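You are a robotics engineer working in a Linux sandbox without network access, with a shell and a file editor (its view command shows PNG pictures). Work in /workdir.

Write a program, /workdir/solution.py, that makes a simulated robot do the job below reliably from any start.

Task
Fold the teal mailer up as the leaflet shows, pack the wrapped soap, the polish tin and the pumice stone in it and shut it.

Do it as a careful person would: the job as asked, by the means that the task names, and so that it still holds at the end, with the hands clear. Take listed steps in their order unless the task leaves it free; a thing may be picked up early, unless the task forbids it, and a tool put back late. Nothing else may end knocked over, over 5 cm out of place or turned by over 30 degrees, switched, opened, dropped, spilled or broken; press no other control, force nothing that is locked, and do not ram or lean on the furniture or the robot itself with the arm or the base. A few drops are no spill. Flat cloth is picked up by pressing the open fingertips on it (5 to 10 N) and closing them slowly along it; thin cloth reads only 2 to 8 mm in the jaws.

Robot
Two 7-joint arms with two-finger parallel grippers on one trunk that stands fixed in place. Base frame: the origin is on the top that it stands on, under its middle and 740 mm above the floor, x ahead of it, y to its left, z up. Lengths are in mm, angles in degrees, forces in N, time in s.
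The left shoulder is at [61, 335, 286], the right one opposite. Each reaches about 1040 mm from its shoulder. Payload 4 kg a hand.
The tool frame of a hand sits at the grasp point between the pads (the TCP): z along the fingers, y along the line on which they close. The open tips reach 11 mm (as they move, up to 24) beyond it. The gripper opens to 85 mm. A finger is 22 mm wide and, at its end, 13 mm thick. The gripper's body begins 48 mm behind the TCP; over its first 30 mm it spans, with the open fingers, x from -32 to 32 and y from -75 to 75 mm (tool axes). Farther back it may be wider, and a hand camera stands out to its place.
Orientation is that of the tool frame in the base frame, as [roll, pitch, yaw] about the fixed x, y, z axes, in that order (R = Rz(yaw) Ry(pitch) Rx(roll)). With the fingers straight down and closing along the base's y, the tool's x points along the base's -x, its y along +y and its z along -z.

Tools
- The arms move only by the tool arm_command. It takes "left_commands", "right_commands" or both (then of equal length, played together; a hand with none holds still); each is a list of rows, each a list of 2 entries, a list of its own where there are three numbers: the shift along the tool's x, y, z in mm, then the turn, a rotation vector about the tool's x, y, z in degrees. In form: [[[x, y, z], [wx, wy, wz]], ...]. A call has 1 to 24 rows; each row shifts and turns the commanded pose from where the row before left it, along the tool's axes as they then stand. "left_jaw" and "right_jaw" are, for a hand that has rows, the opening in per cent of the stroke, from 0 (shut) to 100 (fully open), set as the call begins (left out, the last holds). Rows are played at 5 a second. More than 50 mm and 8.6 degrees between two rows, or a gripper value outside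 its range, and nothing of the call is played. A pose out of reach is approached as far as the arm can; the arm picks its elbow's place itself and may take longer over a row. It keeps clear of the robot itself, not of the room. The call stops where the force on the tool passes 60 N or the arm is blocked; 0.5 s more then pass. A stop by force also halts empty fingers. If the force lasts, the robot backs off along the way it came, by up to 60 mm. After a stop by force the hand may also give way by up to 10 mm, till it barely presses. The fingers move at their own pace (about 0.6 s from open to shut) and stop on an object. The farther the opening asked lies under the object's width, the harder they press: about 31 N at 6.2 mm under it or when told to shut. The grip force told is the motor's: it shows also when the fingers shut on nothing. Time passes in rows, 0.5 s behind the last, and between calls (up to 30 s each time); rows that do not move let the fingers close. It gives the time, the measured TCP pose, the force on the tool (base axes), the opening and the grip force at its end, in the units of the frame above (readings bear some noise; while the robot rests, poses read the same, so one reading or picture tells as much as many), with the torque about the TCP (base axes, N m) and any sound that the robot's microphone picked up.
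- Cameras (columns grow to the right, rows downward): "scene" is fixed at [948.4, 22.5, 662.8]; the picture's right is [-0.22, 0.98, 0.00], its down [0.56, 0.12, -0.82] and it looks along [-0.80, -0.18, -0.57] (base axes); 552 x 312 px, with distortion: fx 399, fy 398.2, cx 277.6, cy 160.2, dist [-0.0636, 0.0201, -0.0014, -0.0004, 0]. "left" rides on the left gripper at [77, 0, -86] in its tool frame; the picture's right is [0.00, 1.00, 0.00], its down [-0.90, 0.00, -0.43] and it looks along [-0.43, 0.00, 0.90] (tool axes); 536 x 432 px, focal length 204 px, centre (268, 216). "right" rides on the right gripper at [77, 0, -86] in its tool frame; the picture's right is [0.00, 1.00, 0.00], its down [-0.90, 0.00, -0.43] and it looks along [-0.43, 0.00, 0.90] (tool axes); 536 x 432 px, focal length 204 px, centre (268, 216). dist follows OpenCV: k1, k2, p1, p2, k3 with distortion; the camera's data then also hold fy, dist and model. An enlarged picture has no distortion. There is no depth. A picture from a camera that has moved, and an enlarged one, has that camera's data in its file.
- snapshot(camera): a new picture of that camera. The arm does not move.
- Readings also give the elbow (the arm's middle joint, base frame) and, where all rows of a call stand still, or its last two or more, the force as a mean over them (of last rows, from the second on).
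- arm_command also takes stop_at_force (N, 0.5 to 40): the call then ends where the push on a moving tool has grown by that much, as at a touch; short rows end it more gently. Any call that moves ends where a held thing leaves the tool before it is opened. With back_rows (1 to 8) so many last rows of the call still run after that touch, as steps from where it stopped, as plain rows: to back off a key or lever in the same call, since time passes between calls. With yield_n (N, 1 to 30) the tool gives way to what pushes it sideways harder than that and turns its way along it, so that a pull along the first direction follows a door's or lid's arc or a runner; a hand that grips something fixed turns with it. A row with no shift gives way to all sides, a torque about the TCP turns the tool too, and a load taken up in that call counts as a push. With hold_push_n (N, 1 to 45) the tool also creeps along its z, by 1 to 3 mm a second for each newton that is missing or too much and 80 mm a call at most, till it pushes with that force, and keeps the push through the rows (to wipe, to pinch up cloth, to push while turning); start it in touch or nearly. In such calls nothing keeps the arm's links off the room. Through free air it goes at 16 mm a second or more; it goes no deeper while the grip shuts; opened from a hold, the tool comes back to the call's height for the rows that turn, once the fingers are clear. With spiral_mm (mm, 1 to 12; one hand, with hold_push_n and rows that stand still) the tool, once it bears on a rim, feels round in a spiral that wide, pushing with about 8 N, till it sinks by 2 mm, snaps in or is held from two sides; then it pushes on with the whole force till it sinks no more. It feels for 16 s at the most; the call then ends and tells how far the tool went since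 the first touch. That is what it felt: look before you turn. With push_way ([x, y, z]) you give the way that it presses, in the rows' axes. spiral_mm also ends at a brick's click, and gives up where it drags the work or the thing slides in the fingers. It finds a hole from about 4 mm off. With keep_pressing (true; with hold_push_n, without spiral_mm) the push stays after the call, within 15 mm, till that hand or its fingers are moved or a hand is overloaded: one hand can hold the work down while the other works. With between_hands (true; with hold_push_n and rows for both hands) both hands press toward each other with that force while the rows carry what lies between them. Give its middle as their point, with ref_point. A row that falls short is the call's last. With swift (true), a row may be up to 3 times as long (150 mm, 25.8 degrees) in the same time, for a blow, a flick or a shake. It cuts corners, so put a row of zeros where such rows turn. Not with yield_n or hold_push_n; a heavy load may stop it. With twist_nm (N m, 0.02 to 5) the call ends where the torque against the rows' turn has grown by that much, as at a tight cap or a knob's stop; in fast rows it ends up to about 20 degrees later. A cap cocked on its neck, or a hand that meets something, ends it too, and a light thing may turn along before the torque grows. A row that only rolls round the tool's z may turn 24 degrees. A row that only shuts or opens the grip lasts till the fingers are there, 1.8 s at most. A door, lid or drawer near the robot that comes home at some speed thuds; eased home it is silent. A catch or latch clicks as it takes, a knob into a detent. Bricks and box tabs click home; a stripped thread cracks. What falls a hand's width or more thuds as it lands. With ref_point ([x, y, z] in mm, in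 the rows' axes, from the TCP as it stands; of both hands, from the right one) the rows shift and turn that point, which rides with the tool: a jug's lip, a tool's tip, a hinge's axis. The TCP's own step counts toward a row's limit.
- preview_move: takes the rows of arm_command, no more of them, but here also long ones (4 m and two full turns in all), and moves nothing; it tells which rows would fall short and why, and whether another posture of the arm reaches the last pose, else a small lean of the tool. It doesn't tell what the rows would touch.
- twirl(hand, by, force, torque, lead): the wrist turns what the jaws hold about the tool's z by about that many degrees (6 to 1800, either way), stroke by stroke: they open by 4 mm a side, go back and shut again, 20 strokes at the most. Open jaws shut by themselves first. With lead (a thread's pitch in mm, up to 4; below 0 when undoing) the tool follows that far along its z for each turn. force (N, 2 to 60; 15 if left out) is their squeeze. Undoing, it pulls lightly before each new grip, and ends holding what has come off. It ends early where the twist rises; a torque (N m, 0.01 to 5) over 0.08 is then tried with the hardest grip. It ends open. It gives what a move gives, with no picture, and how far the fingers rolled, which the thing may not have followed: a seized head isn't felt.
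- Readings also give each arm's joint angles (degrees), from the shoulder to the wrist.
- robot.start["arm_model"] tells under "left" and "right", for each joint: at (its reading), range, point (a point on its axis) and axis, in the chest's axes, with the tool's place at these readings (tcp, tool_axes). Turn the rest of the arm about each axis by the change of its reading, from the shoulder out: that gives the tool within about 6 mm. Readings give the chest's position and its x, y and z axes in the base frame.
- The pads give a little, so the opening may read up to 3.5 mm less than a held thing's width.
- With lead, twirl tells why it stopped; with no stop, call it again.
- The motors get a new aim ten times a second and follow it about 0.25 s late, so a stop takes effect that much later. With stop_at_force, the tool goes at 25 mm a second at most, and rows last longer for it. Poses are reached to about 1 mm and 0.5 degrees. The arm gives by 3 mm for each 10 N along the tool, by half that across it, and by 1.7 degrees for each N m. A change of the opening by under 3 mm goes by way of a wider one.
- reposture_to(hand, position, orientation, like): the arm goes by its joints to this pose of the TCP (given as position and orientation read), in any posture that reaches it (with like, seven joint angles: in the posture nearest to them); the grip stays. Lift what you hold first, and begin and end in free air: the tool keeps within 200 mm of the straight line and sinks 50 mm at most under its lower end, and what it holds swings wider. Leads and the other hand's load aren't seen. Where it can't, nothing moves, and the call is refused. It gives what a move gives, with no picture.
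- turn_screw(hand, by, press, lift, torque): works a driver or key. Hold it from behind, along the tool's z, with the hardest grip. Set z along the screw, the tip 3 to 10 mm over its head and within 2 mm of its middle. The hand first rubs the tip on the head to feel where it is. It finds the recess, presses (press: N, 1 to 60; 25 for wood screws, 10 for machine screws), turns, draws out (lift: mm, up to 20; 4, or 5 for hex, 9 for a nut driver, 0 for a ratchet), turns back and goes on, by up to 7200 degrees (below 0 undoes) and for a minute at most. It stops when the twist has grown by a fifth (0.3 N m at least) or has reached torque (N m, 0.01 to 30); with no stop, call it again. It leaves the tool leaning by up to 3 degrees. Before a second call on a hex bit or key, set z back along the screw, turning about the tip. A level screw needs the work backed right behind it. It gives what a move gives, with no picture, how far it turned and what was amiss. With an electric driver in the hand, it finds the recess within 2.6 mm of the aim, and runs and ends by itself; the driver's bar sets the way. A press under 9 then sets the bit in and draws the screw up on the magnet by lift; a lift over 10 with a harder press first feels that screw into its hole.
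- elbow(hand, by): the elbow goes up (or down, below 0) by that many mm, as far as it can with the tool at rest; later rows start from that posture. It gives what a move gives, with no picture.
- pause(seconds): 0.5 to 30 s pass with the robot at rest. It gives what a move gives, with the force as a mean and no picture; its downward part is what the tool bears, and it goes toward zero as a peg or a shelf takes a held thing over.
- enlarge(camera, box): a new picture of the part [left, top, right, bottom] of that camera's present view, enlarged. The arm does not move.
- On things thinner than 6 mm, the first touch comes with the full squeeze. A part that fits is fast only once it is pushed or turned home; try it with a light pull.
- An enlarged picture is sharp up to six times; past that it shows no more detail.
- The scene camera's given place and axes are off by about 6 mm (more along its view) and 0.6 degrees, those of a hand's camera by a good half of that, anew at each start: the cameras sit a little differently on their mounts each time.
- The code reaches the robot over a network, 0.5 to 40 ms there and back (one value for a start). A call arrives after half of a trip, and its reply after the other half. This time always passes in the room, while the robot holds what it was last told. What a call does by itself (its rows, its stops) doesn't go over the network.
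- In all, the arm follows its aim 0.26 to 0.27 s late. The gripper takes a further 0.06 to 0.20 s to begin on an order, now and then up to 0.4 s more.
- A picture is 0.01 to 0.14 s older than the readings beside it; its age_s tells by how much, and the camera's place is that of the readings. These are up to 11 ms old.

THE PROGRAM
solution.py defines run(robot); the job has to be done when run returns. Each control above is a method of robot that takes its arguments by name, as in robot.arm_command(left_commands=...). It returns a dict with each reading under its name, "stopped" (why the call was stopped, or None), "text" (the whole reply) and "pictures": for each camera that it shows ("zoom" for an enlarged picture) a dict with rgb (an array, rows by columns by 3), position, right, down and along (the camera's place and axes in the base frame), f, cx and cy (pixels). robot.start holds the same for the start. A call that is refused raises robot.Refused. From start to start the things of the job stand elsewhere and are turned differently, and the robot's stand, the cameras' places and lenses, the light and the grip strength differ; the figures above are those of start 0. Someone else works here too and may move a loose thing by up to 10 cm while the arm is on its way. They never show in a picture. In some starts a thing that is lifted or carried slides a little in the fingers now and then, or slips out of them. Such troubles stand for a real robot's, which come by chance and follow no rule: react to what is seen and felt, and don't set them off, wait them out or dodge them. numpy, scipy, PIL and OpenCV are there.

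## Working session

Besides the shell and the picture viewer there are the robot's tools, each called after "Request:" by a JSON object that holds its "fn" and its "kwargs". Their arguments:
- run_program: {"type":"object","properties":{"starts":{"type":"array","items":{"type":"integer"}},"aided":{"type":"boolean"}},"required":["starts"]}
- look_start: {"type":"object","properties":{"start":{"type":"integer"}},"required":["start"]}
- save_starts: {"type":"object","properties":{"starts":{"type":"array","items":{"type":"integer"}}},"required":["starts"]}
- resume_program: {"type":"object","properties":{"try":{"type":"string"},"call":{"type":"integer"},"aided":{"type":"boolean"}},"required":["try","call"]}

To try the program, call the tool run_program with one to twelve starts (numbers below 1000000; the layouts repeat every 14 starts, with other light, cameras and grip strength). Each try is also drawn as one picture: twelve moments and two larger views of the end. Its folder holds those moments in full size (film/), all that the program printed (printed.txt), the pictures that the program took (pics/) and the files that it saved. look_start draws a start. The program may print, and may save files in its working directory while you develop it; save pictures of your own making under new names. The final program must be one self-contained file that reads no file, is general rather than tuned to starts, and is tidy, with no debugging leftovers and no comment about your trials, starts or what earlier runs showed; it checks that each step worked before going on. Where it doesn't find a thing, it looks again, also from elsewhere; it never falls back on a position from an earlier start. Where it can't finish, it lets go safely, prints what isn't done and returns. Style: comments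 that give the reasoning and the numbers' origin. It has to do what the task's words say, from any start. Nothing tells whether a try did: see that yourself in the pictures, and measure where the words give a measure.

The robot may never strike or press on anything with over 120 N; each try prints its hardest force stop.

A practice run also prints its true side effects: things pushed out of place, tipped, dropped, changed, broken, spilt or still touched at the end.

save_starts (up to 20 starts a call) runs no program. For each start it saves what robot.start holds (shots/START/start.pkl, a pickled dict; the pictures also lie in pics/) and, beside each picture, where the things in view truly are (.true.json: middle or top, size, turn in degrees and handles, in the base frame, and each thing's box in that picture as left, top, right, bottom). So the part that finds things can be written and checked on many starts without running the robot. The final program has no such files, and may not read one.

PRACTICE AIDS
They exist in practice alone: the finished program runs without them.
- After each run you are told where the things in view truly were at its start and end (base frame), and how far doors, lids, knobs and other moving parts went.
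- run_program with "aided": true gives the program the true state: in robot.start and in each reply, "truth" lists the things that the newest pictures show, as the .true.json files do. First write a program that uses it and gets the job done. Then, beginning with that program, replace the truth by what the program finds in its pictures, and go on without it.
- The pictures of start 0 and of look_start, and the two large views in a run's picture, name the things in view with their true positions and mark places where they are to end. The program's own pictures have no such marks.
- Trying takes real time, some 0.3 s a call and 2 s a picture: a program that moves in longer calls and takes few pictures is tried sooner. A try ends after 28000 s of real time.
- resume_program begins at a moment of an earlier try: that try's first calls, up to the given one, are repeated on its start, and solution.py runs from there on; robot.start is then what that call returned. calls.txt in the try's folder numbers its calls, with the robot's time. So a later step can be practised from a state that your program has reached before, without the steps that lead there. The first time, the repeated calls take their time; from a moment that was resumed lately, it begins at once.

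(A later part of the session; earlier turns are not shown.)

Request:
{"fn": "run_program", "kwargs": {"starts": [0,1,2,3,4,5,6], "aided": true}}

```text
start 0: the program ran to its end; ended at 37 s after 34 calls; force stops 0; side effects: none; picture: runs/055_start0/film.png
truly, at the start (base frame, mm): teal mailer middle [135.0, -168.0, 2.0], turned 48.0 degrees; wrapped soap middle [358.0, 9.0, 9.0], turned 72.0 degrees; teal mailer inside top [132.0, -165.0, 3.0], turned 48.0 degrees; polish tin middle [112.0, 142.0, 9.0], turned 180.0 degrees; pumice stone middle [235.0, 158.0, 9.0], turned 82.0 degrees; heating element middle [388.0, 170.0, 68.0], turned 45.0 degrees; heating element middle [434.0, 216.0, 68.0], turned 45.0 degrees; rod thermostat middle [350.0, 252.0, 79.0], turned 45.0 degrees; clamp bar middle [463.0, 136.0, 14.0], turned 45.0 degrees; terminal cap middle [487.0, 71.0, 13.0], turned 45.0 degrees; terminal cap middle [526.0, 110.0, 13.0], turned 45.0 degrees; anode rod middle [413.0, 308.0, 60.0], turned 45.0 degrees; brass thumb nut middle [572.0, 156.0, 18.0], turned 45.0 degrees; anode seal middle [526.0, 202.0, 16.0], turned 45.0 degrees; heater flange middle [622.0, 291.0, 94.0], turned 45.0 degrees; teal mailer right front ear middle [283.0, -133.0, 2.0], turned to -0.0 degrees (shut 90.0, open 0.0)
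truly, at the end (base frame, mm): teal mailer middle [135.0, -168.0, 2.0], turned 48.0 degrees; wrapped soap middle [358.0, 9.0, 9.0], turned 72.0 degrees; teal mailer inside top [132.0, -165.0, 3.0], turned 48.0 degrees; polish tin middle [112.0, 142.0, 9.0], turned 180.0 degrees; pumice stone middle [235.0, 158.0, 9.0], turned 82.0 degrees; rod thermostat middle [350.0, 252.0, 79.0], turned 45.0 degrees; heating element middle [388.0, 170.0, 68.0], turned 45.0 degrees; teal mailer right outer wall middle [225.0, -69.0, 2.0], turned to -0.0 degrees (shut 90.0, open 0.0); teal mailer right wall top middle [248.0, -44.0, 2.0], turned to 0.0 degrees (shut 90.0, open 0.0); heating element middle [434.0, 216.0, 68.0], turned 45.0 degrees; teal mailer right back ear middle [156.0, -18.0, 2.0], turned to 0.0 degrees (shut 90.0, open 0.0); teal mailer right front ear middle [283.0, -133.0, 2.0], turned to -0.0 degrees (shut 90.0, open 0.0); teal mailer right inner wall middle [271.0, -19.0, 2.0], turned to 0.0 degrees (shut 90.0, open 0.0); teal mailer back wall middle [71.0, -109.0, 2.0], turned to -0.0 degrees (shut 90.0, open 0.0); teal mailer front wall middle [199.0, -226.0, 2.0], turned to 0.0 degrees (shut 90.0, open 0.0); teal mailer right lid wing middle [84.0, 33.0, 2.0], turned to 0.0 degrees (shut 90.0, open 0.0)
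truly, parts that move: teal mailer right front ear turns from 90 (shut) to 0 (open) degrees: -0 at the start, -0 to -0 on the way, -0 at the end; teal mailer right outer wall turns from 90 (shut) to 0 (open) degrees: -0 at the start, -0 to -0 on the way, -0 at the end; teal mailer right wall top turns from 90 (shut) to 0 (open) degrees: 0 at the start, 0 to 0 on the way, 0 at the end; teal mailer front wall turns from 90 (shut) to 0 (open) degrees: 0 at the start, 0 to 0 on the way, 0 at the end; teal mailer right inner wall turns from 90 (shut) to 0 (open) degrees: 0 at the start, 0 to 0 on the way, 0 at the end; teal mailer right back ear turns from 90 (shut) to 0 (open) degrees: 0 at the start, 0 to 0 on the way, 0 at the end; teal mailer back wall turns from 90 (shut) to 0 (open) degrees: -0 at the start, -0 to -0 on the way, -0 at the end; teal mailer right lid wing turns from 90 (shut) to 0 (open) degrees: 0 at the start, 0 to 0 on the way, 0 at the end
M [0.7 0.9] -0.34 edge -45.0 365 views 10 t 37.3 cpu 7
[('wrapped soap', [0.0, 1.0]), ('polish tin', [0.0, 0.0]), ('pumice stone', [1.0, 2.0])]

start 1: the program ran to its end; ended at 32 s after 29 calls; force stops 0; side effects: none; picture: runs/055_start1/film.png
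truly, at the start (base frame, mm): teal mailer middle [216.0, -78.0, 2.0], turned 75.0 degrees; wrapped soap middle [289.0, 247.0, 9.0], turned -180.0 degrees; teal mailer inside top [212.0, -77.0, 3.0], turned 75.0 degrees; polish tin middle [178.0, 314.0, 9.0], turned -1.0 degrees; pumice stone middle [111.0, 192.0, 9.0], turned 139.0 degrees; teal mailer right front ear middle [331.0, 21.0, 2.0], turned to -0.0 degrees (shut 90.0, open 0.0); teal mailer right outer wall middle [250.0, 52.0, 2.0], turned to -0.0 degrees (shut 90.0, open 0.0); teal mailer front wall middle [299.0, -100.0, 2.0], turned to 0.0 degrees (shut 90.0, open 0.0); teal mailer right wall top middle [259.0, 84.0, 2.0], turned to 0.0 degrees (shut 90.0, open 0.0); teal mailer right inner wall middle [268.0, 116.0, 2.0], turned to 0.0 degrees (shut 90.0, open 0.0); terminal cap middle [295.0, 450.0, 13.0], turned 90.0 degrees; terminal cap middle [295.0, 395.0, 13.0], turned 90.0 degrees; brass thumb nut middle [295.0, 515.0, 18.0], turned 90.0 degrees; teal mailer right back ear middle [165.0, 65.0, 2.0], turned to 0.0 degrees (shut 90.0, open 0.0); heating element middle [155.0, 395.0, 68.0], turned 90.0 degrees; clamp bar middle [232.0, 423.0, 14.0], turned 90.0 degrees
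truly, at the end (base frame, mm): teal mailer middle [216.0, -78.0, 2.0], turned 75.0 degrees; wrapped soap middle [289.0, 247.0, 9.0], turned -180.0 degrees; teal mailer inside top [212.0, -77.0, 3.0], turned 75.0 degrees; polish tin middle [178.0, 314.0, 9.0], turned -1.0 degrees; pumice stone middle [111.0, 192.0, 9.0], turned 139.0 degrees; teal mailer right outer wall middle [250.0, 52.0, 2.0], turned to -0.0 degrees (shut 90.0, open 0.0); teal mailer back wall middle [131.0, -55.0, 2.0], turned to -0.0 degrees (shut 90.0, open 0.0); teal mailer front wall middle [299.0, -100.0, 2.0], turned to 0.0 degrees (shut 90.0, open 0.0); teal mailer right inner wall middle [268.0, 116.0, 2.0], turned to 0.0 degrees (shut 90.0, open 0.0); teal mailer right back ear middle [165.0, 65.0, 2.0], turned to 0.0 degrees (shut 90.0, open 0.0); teal mailer right front ear middle [331.0, 21.0, 2.0], turned to -0.0 degrees (shut 90.0, open 0.0); teal mailer right wall top middle [259.0, 84.0, 2.0], turned to 0.0 degrees (shut 90.0, open 0.0); teal mailer left outer wall middle [181.0, -207.0, 2.0], turned to -0.0 degrees (shut 90.0, open 0.0); teal mailer lid middle [49.0, -33.0, 2.0], turned to -0.0 degrees (shut 90.0, open 0.0); teal mailer left back ear middle [101.0, -176.0, 2.0], turned to 0.0 degrees (shut 90.0, open 0.0); teal mailer right lid wing middle [78.0, 78.0, 2.0], turned to 0.0 degrees (shut 90.0, open 0.0)
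truly, parts that move: teal mailer right front ear turns from 90 (shut) to 0 (open) degrees: -0 at the start, -0 to -0 on the way, -0 at the end; teal mailer right outer wall turns from 90 (shut) to 0 (open) degrees: -0 at the start, -0 to -0 on the way, -0 at the end; teal mailer front wall turns from 90 (shut) to 0 (open) degrees: 0 at the start, 0 to 0 on the way, 0 at the end; teal mailer right wall top turns from 90 (shut) to 0 (open) degrees: 0 at the start, 0 to 0 on the way, 0 at the end; teal mailer right inner wall turns from 90 (shut) to 0 (open) degrees: 0 at the start, 0 to 0 on the way, 0 at the end; teal mailer right back ear turns from 90 (shut) to 0 (open) degrees: 0 at the start, 0 to 0 on the way, 0 at the end; teal mailer left front ear turns from 90 (shut) to 0 (open) degrees: -0 at the start, -0 to -0 on the way, -0 at the end; teal mailer left inner wall turns from 90 (shut) to 0 (open) degrees: 0 at the start, 0 to 0 on the way, 0 at the end
M [0.5 0.2] -0.09 edge 0.0 364 views 10 t 31.8 cpu 7
[('wrapped soap', [1.0, -1.0]), ('polish tin', [2.0, -2.0]), ('pumice stone', [3.0, -4.0])]

start 2: the program ran to its end; ended at 37 s after 38 calls; force stops 0; side effects: none; picture: runs/055_start2/film.png
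truly, at the start (base frame, mm): teal mailer middle [203.0, -388.0, 2.0], turned 98.0 degrees; wrapped soap middle [284.0, -67.0, 9.0], turned 178.0 degrees; teal mailer inside top [199.0, -388.0, 3.0], turned 98.0 degrees; polish tin middle [112.0, -52.0, 9.0], turned -25.0 degrees; pumice stone middle [38.0, -148.0, 9.0], turned -81.0 degrees; ball finial middle [298.0, -738.0, 17.0], turned 90.0 degrees; teal mailer left front ear middle [306.0, -499.0, 2.0], turned to -0.0 degrees (shut 90.0, open 0.0); tall peg middle [225.0, -738.0, 59.0], turned 90.0 degrees; teal mailer left inner wall middle [232.0, -587.0, 2.0], turned to 0.0 degrees (shut 90.0, open 0.0); ball finial middle [298.0, -798.0, 17.0], turned 90.0 degrees; teal mailer left wall top middle [227.0, -554.0, 2.0], turned to 0.0 degrees (shut 90.0, open 0.0); tall peg middle [225.0, -795.0, 59.0], turned 90.0 degrees; teal mailer left outer wall middle [222.0, -520.0, 2.0], turned to -0.0 degrees (shut 90.0, open 0.0); tall peg middle [160.0, -738.0, 59.0], turned 90.0 degrees; teal mailer front wall middle [289.0, -375.0, 2.0], turned to 0.0 degrees (shut 90.0, open 0.0); tall peg middle [160.0, -795.0, 59.0], turned 90.0 degrees
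truly, at the end (base frame, mm): teal mailer middle [203.0, -388.0, 2.0], turned 98.0 degrees; wrapped soap middle [284.0, -67.0, 9.0], turned 178.0 degrees; teal mailer inside top [199.0, -388.0, 3.0], turned 98.0 degrees; polish tin middle [112.0, -52.0, 9.0], turned -25.0 degrees; pumice stone middle [38.0, -148.0, 9.0], turned -81.0 degrees; teal mailer front wall middle [289.0, -375.0, 2.0], turned to 0.0 degrees (shut 90.0, open 0.0); teal mailer right outer wall middle [184.0, -255.0, 2.0], turned to -0.0 degrees (shut 90.0, open 0.0); teal mailer right front ear middle [270.0, -252.0, 2.0], turned to -0.0 degrees (shut 90.0, open 0.0); teal mailer back wall middle [117.0, -400.0, 2.0], turned to -0.0 degrees (shut 90.0, open 0.0); teal mailer right wall top middle [179.0, -222.0, 2.0], turned to 0.0 degrees (shut 90.0, open 0.0); teal mailer right back ear middle [100.0, -276.0, 2.0], turned to 0.0 degrees (shut 90.0, open 0.0); teal mailer left front ear middle [306.0, -499.0, 2.0], turned to -0.0 degrees (shut 90.0, open 0.0); teal mailer left outer wall middle [222.0, -520.0, 2.0], turned to -0.0 degrees (shut 90.0, open 0.0); heating element middle [155.0, 95.0, 68.0], turned 90.0 degrees; teal mailer right inner wall middle [174.0, -189.0, 2.0], turned to 0.0 degrees (shut 90.0, open 0.0); terminal cap middle [295.0, 95.0, 13.0], turned 90.0 degrees
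truly, parts that move: teal mailer left front ear turns from 90 (shut) to 0 (open) degrees: -0 at the start, -0 to -0 on the way, -0 at the end; teal mailer left inner wall turns from 90 (shut) to 0 (open) degrees: 0 at the start, 0 to 0 on the way, 0 at the end; teal mailer left wall top turns from 90 (shut) to 0 (open) degrees: 0 at the start, 0 to 0 on the way, 0 at the end; teal mailer left outer wall turns from 90 (shut) to 0 (open) degrees: -0 at the start, -0 to -0 on the way, -0 at the end; teal mailer front wall turns from 90 (shut) to 0 (open) degrees: 0 at the start, 0 to 0 on the way, 0 at the end; teal mailer right outer wall turns from 90 (shut) to 0 (open) degrees: -0 at the start, -0 to -0 on the way, -0 at the end; teal mailer right front ear turns from 90 (shut) to 0 (open) degrees: -0 at the start, -0 to -0 on the way, -0 at the end; teal mailer right wall top turns from 90 (shut) to 0 (open) degrees: 0 at the start, 0 to 0 on the way, 0 at the end
M [-0.3  0.6] -0.04 edge -0.5 367 views 10 t 36.6 cpu 7
[('wrapped soap', [0.0, -6.0]), ('polish tin', [1.0, 0.0]), ('pumice stone', [1.0, -2.0])]

start 3: the program ran to its end; ended at 31 s after 29 calls; force stops 0; side effects: none; picture: runs/055_start3/film.png
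truly, at the start (base frame, mm): teal mailer middle [266.0, -64.0, 2.0], turned 79.0 degrees; wrapped soap middle [292.0, 239.0, 9.0], turned -12.0 degrees; teal mailer inside top [263.0, -63.0, 3.0], turned 79.0 degrees; polish tin middle [206.0, 323.0, 9.0], turned -16.0 degrees; pumice stone middle [157.0, 201.0, 9.0], turned 19.0 degrees; teal mailer right front ear middle [375.0, 42.0, 2.0], turned to -0.0 degrees (shut 90.0, open 0.0); teal mailer front wall middle [352.0, -81.0, 2.0], turned to -0.0 degrees (shut 90.0, open 0.0); teal mailer right outer wall middle [292.0, 67.0, 2.0], turned to 0.0 degrees (shut 90.0, open 0.0); teal mailer right wall top middle [299.0, 100.0, 2.0], turned to 0.0 degrees (shut 90.0, open 0.0); teal mailer right inner wall middle [306.0, 133.0, 2.0], turned to 0.0 degrees (shut 90.0, open 0.0); teal mailer right back ear middle [207.0, 75.0, 2.0], turned to 0.0 degrees (shut 90.0, open 0.0); teal mailer back wall middle [181.0, -47.0, 2.0], turned to -0.0 degrees (shut 90.0, open 0.0); teal mailer left front ear middle [326.0, -203.0, 2.0], turned to -0.0 degrees (shut 90.0, open 0.0); terminal cap middle [295.0, 395.0, 13.0], turned 90.0 degrees; teal mailer left outer wall middle [240.0, -196.0, 2.0], turned to -0.0 degrees (shut 90.0, open 0.0); terminal cap middle [295.0, 450.0, 13.0], turned 90.0 degrees
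truly, at the end (base frame, mm): teal mailer middle [266.0, -64.0, 2.0], turned 79.0 degrees; wrapped soap middle [292.0, 239.0, 9.0], turned -12.0 degrees; teal mailer inside top [263.0, -63.0, 3.0], turned 79.0 degrees; polish tin middle [206.0, 323.0, 9.0], turned -16.0 degrees; pumice stone middle [157.0, 201.0, 9.0], turned 19.0 degrees; teal mailer back wall middle [181.0, -47.0, 2.0], turned to -0.0 degrees (shut 90.0, open 0.0); teal mailer right inner wall middle [306.0, 133.0, 2.0], turned to 0.0 degrees (shut 90.0, open 0.0); teal mailer right back ear middle [207.0, 75.0, 2.0], turned to 0.0 degrees (shut 90.0, open 0.0); teal mailer right wall top middle [299.0, 100.0, 2.0], turned to 0.0 degrees (shut 90.0, open 0.0); teal mailer right outer wall middle [292.0, 67.0, 2.0], turned to 0.0 degrees (shut 90.0, open 0.0); teal mailer lid middle [97.0, -31.0, 2.0], turned to -0.0 degrees (shut 90.0, open 0.0); teal mailer front wall middle [352.0, -81.0, 2.0], turned to -0.0 degrees (shut 90.0, open 0.0); teal mailer right lid wing middle [119.0, 82.0, 2.0], turned to 0.0 degrees (shut 90.0, open 0.0); teal mailer right front ear middle [375.0, 42.0, 2.0], turned to -0.0 degrees (shut 90.0, open 0.0); teal mailer left back ear middle [158.0, -170.0, 2.0], turned to 0.0 degrees (shut 90.0, open 0.0); teal mailer left outer wall middle [240.0, -196.0, 2.0], turned to -0.0 degrees (shut 90.0, open 0.0)
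truly, parts that move: teal mailer right front ear turns from 90 (shut) to 0 (open) degrees: -0 at the start, -0 to -0 on the way, -0 at the end; teal mailer front wall turns from 90 (shut) to 0 (open) degrees: -0 at the start, -0 to -0 on the way, -0 at the end; teal mailer right outer wall turns from 90 (shut) to 0 (open) degrees: 0 at the start, 0 to 0 on the way, 0 at the end; teal mailer right wall top turns from 90 (shut) to 0 (open) degrees: 0 at the start, 0 to 0 on the way, 0 at the end; teal mailer right inner wall turns from 90 (shut) to 0 (open) degrees: 0 at the start, 0 to 0 on the way, 0 at the end; teal mailer right back ear turns from 90 (shut) to 0 (open) degrees: 0 at the start, 0 to 0 on the way, 0 at the end; teal mailer back wall turns from 90 (shut) to 0 (open) degrees: -0 at the start, -0 to -0 on the way, -0 at the end; teal mailer left front ear turns from 90 (shut) to 0 (open) degrees: -0 at the start, -0 to -0 on the way, -0 at the end
M [-0.1 -0.1] -0.15 edge 0.0 368 views 10 t 30.8 cpu 7
[('wrapped soap', [0.0, 0.0]), ('polish tin', [-1.0, 0.0]), ('pumice stone', [1.0, -4.0])]

start 4: the program ran to its end; ended at 35 s after 33 calls; force stops 0; side effects: none; picture: runs/055_start4/film.png
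truly, at the start (base frame, mm): teal mailer middle [242.0, -51.0, 2.0], turned 87.0 degrees; wrapped soap middle [254.0, 326.0, 9.0], turned -8.0 degrees; teal mailer inside top [238.0, -51.0, 3.0], turned 87.0 degrees; polish tin middle [112.0, 192.0, 9.0], turned 178.0 degrees; pumice stone middle [16.0, 200.0, 9.0], turned -90.0 degrees; teal mailer right front ear middle [334.0, 69.0, 2.0], turned to -0.0 degrees (shut 90.0, open 0.0); teal mailer front wall middle [329.0, -56.0, 2.0], turned to 0.0 degrees (shut 90.0, open 0.0); teal mailer right outer wall middle [249.0, 83.0, 2.0], turned to -0.0 degrees (shut 90.0, open 0.0); teal mailer right wall top middle [250.0, 116.0, 2.0], turned to 0.0 degrees (shut 90.0, open 0.0); teal mailer right inner wall middle [252.0, 150.0, 2.0], turned to 0.0 degrees (shut 90.0, open 0.0); brass thumb nut middle [345.0, 565.0, 18.0], turned 90.0 degrees; heater flange middle [285.0, 695.0, 94.0], turned 90.0 degrees; terminal cap middle [345.0, 500.0, 13.0], turned 90.0 degrees; teal mailer right back ear middle [163.0, 78.0, 2.0], turned to 0.0 degrees (shut 90.0, open 0.0); teal mailer left front ear middle [321.0, -180.0, 2.0], turned to -0.0 degrees (shut 90.0, open 0.0); anode seal middle [280.0, 565.0, 16.0], turned 90.0 degrees
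truly, at the end (base frame, mm): teal mailer middle [242.0, -51.0, 2.0], turned 87.0 degrees; wrapped soap middle [254.0, 326.0, 9.0], turned -8.0 degrees; teal mailer inside top [238.0, -51.0, 3.0], turned 87.0 degrees; polish tin middle [112.0, 192.0, 9.0], turned 178.0 degrees; pumice stone middle [16.0, 200.0, 9.0], turned -90.0 degrees; teal mailer back wall middle [155.0, -47.0, 2.0], turned to -0.0 degrees (shut 90.0, open 0.0); teal mailer right outer wall middle [249.0, 83.0, 2.0], turned to -0.0 degrees (shut 90.0, open 0.0); teal mailer right back ear middle [163.0, 78.0, 2.0], turned to 0.0 degrees (shut 90.0, open 0.0); teal mailer right wall top middle [250.0, 116.0, 2.0], turned to 0.0 degrees (shut 90.0, open 0.0); teal mailer front wall middle [329.0, -56.0, 2.0], turned to 0.0 degrees (shut 90.0, open 0.0); teal mailer right front ear middle [334.0, 69.0, 2.0], turned to -0.0 degrees (shut 90.0, open 0.0); teal mailer right inner wall middle [252.0, 150.0, 2.0], turned to 0.0 degrees (shut 90.0, open 0.0); teal mailer lid middle [70.0, -43.0, 2.0], turned to -0.0 degrees (shut 90.0, open 0.0); teal mailer right lid wing middle [75.0, 72.0, 2.0], turned to 0.0 degrees (shut 90.0, open 0.0); teal mailer left back ear middle [150.0, -172.0, 2.0], turned to 0.0 degrees (shut 90.0, open 0.0); teal mailer left outer wall middle [235.0, -185.0, 2.0], turned to -0.0 degrees (shut 90.0, open 0.0)
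truly, parts that move: teal mailer right front ear turns from 90 (shut) to 0 (open) degrees: -0 at the start, -0 to -0 on the way, -0 at the end; teal mailer front wall turns from 90 (shut) to 0 (open) degrees: 0 at the start, 0 to 0 on the way, 0 at the end; teal mailer right outer wall turns from 90 (shut) to 0 (open) degrees: -0 at the start, -0 to -0 on the way, -0 at the end; teal mailer right wall top turns from 90 (shut) to 0 (open) degrees: 0 at the start, 0 to 0 on the way, 0 at the end; teal mailer right inner wall turns from 90 (shut) to 0 (open) degrees: 0 at the start, 0 to 0 on the way, 0 at the end; teal mailer right back ear turns from 90 (shut) to 0 (open) degrees: 0 at the start, 0 to 0 on the way, 0 at the end; teal mailer left front ear turns from 90 (shut) to 0 (open) degrees: -0 at the start, -0 to -0 on the way, -0 at the end; teal mailer left inner wall turns from 90 (shut) to 0 (open) degrees: 0 at the start, 0 to 0 on the way, 0 at the end
M [-0.1  0.3] 0.21 edge 0.0 410 views 10 t 34.5 cpu 7
[('wrapped soap', [0.0, -5.0]), ('polish tin', [0.0, 0.0]), ('pumice stone', [0.0, -2.0])]

start 5: the program ran to its end; ended at 33 s after 29 calls; force stops 0; side effects: none; picture: runs/055_start5/film.png
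truly, at the start (base frame, mm): teal mailer middle [237.0, 22.0, 2.0], turned 84.0 degrees; wrapped soap middle [290.0, 308.0, 9.0], turned 90.0 degrees; teal mailer inside top [233.0, 23.0, 3.0], turned 84.0 degrees; polish tin middle [185.0, 332.0, 9.0], turned -50.0 degrees; pumice stone middle [4.0, 232.0, 9.0], turned -155.0 degrees; teal mailer front wall middle [323.0, 14.0, 2.0], turned to 0.0 degrees (shut 90.0, open 0.0); brass thumb nut middle [345.0, 565.0, 18.0], turned 90.0 degrees; terminal cap middle [345.0, 500.0, 13.0], turned 90.0 degrees; terminal cap middle [345.0, 445.0, 13.0], turned 90.0 degrees; teal mailer right front ear middle [334.0, 138.0, 2.0], turned to -0.0 degrees (shut 90.0, open 0.0); teal mailer left front ear middle [310.0, -110.0, 2.0], turned to -0.0 degrees (shut 90.0, open 0.0); clamp bar middle [282.0, 473.0, 14.0], turned 90.0 degrees; anode seal middle [280.0, 565.0, 16.0], turned 90.0 degrees; heater flange middle [285.0, 695.0, 94.0], turned 90.0 degrees; teal mailer right outer wall middle [250.0, 156.0, 2.0], turned to -0.0 degrees (shut 90.0, open 0.0); teal mailer left outer wall middle [224.0, -111.0, 2.0], turned to -0.0 degrees (shut 90.0, open 0.0)
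truly, at the end (base frame, mm): teal mailer middle [237.0, 22.0, 2.0], turned 84.0 degrees; wrapped soap middle [290.0, 308.0, 9.0], turned 90.0 degrees; teal mailer inside top [233.0, 23.0, 3.0], turned 84.0 degrees; polish tin middle [185.0, 332.0, 9.0], turned -50.0 degrees; pumice stone middle [4.0, 232.0, 9.0], turned -155.0 degrees; teal mailer back wall middle [150.0, 31.0, 2.0], turned to -0.0 degrees (shut 90.0, open 0.0); teal mailer right back ear middle [164.0, 155.0, 2.0], turned to 0.0 degrees (shut 90.0, open 0.0); teal mailer right outer wall middle [250.0, 156.0, 2.0], turned to -0.0 degrees (shut 90.0, open 0.0); terminal cap middle [345.0, 445.0, 13.0], turned 90.0 degrees; teal mailer right wall top middle [253.0, 189.0, 2.0], turned to 0.0 degrees (shut 90.0, open 0.0); teal mailer front wall middle [323.0, 14.0, 2.0], turned to 0.0 degrees (shut 90.0, open 0.0); heating element middle [205.0, 445.0, 68.0], turned 90.0 degrees; teal mailer right front ear middle [334.0, 138.0, 2.0], turned to -0.0 degrees (shut 90.0, open 0.0); teal mailer lid middle [65.0, 39.0, 2.0], turned to -0.0 degrees (shut 90.0, open 0.0); teal mailer right lid wing middle [76.0, 153.0, 2.0], turned to 0.0 degrees (shut 90.0, open 0.0); teal mailer right inner wall middle [256.0, 223.0, 2.0], turned to 0.0 degrees (shut 90.0, open 0.0)
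truly, parts that move: teal mailer front wall turns from 90 (shut) to 0 (open) degrees: 0 at the start, 0 to 0 on the way, 0 at the end; teal mailer right front ear turns from 90 (shut) to 0 (open) degrees: -0 at the start, -0 to -0 on the way, -0 at the end; teal mailer left front ear turns from 90 (shut) to 0 (open) degrees: -0 at the start, -0 to -0 on the way, -0 at the end; teal mailer right outer wall turns from 90 (shut) to 0 (open) degrees: -0 at the start, -0 to -0 on the way, -0 at the end; teal mailer left outer wall turns from 90 (shut) to 0 (open) degrees: -0 at the start, -0 to -0 on the way, -0 at the end; teal mailer right wall top turns from 90 (shut) to 0 (open) degrees: 0 at the start, 0 to 0 on the way, 0 at the end; teal mailer back wall turns from 90 (shut) to 0 (open) degrees: -0 at the start, -0 to -0 on the way, -0 at the end; teal mailer right back ear turns from 90 (shut) to 0 (open) degrees: 0 at the start, 0 to 0 on the way, 0 at the end
M [0.3 0.9] 0.45 edge 0.0 411 views 10 t 32.4 cpu 7
[('wrapped soap', [1.0, -1.0]), ('polish tin', [1.0, 0.0]), ('pumice stone', [2.0, -1.0])]

start 6: the program ran to its end; ended at 29 s after 31 calls; force stops 0; side effects: none; picture: runs/055_start6/film.png
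truly, at the start (base frame, mm): teal mailer middle [164.0, -127.0, 2.0], turned 28.0 degrees; wrapped soap middle [297.0, 61.0, 9.0], turned -5.0 degrees; teal mailer inside top [162.0, -123.0, 3.0], turned 28.0 degrees; polish tin middle [125.0, 204.0, 9.0], turned -70.0 degrees; pumice stone middle [248.0, 161.0, 9.0], turned -140.0 degrees; rod thermostat middle [350.0, 252.0, 79.0], turned 45.0 degrees; heating element middle [434.0, 216.0, 68.0], turned 45.0 degrees; heating element middle [388.0, 170.0, 68.0], turned 45.0 degrees; anode rod middle [413.0, 308.0, 60.0], turned 45.0 degrees; clamp bar middle [463.0, 136.0, 14.0], turned 45.0 degrees; anode seal middle [526.0, 202.0, 16.0], turned 45.0 degrees; terminal cap middle [526.0, 110.0, 13.0], turned 45.0 degrees; brass thumb nut middle [572.0, 156.0, 18.0], turned 45.0 degrees; terminal cap middle [487.0, 71.0, 13.0], turned 45.0 degrees; heater flange middle [622.0, 291.0, 94.0], turned 45.0 degrees; teal mailer right front ear middle [314.0, -145.0, 2.0], turned to -0.0 degrees (shut 90.0, open 0.0)
truly, at the end (base frame, mm): teal mailer middle [164.0, -127.0, 2.0], turned 28.0 degrees; wrapped soap middle [297.0, 61.0, 9.0], turned -5.0 degrees; teal mailer inside top [162.0, -123.0, 3.0], turned 28.0 degrees; polish tin middle [125.0, 204.0, 9.0], turned -70.0 degrees; pumice stone middle [248.0, 161.0, 9.0], turned -140.0 degrees; rod thermostat middle [350.0, 252.0, 79.0], turned 45.0 degrees; heating element middle [388.0, 170.0, 68.0], turned 45.0 degrees; heating element middle [434.0, 216.0, 68.0], turned 45.0 degrees; anode rod middle [413.0, 308.0, 60.0], turned 45.0 degrees; teal mailer right back ear middle [235.0, 7.0, 2.0], turned to 0.0 degrees (shut 90.0, open 0.0); teal mailer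 right outer wall middle [282.0, -65.0, 2.0], turned to -0.0 degrees (shut 90.0, open 0.0); teal mailer right wall top middle [312.0, -49.0, 2.0], turned to 0.0 degrees (shut 90.0, open 0.0); teal mailer back wall middle [123.0, -50.0, 2.0], turned to -0.0 degrees (shut 90.0, open 0.0); teal mailer right lid wing middle [185.0, 80.0, 2.0], turned to 0.0 degrees (shut 90.0, open 0.0); clamp bar middle [463.0, 136.0, 14.0], turned 45.0 degrees; teal mailer right inner wall middle [342.0, -34.0, 2.0], turned to 0.0 degrees (shut 90.0, open 0.0)
truly, parts that move: teal mailer right front ear turns from 90 (shut) to 0 (open) degrees: -0 at the start, -0 to -0 on the way, -0 at the end; teal mailer right outer wall turns from 90 (shut) to 0 (open) degrees: -0 at the start, -0 to -0 on the way, -0 at the end; teal mailer right wall top turns from 90 (shut) to 0 (open) degrees: 0 at the start, 0 to 0 on the way, 0 at the end; teal mailer right inner wall turns from 90 (shut) to 0 (open) degrees: 0 at the start, 0 to 0 on the way, 0 at the end; teal mailer right back ear turns from 90 (shut) to 0 (open) degrees: 0 at the start, 0 to 0 on the way, 0 at the end; teal mailer back wall turns from 90 (shut) to 0 (open) degrees: -0 at the start, -0 to -0 on the way, -0 at the end; teal mailer front wall turns from 90 (shut) to 0 (open) degrees: 0 at the start, 0 to 0 on the way, 0 at the end; teal mailer right lid wing turns from 90 (shut) to 0 (open) degrees: 0 at the start, 0 to 0 on the way, 0 at the end
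M [0.4 0.2] -0.13 edge -45.5 362 views 10 t 28.6 cpu 7
[('wrapped soap', [-1.0, 0.0]), ('polish tin', [0.0, -1.0]), ('pumice stone', [-1.0, -1.0])]
```

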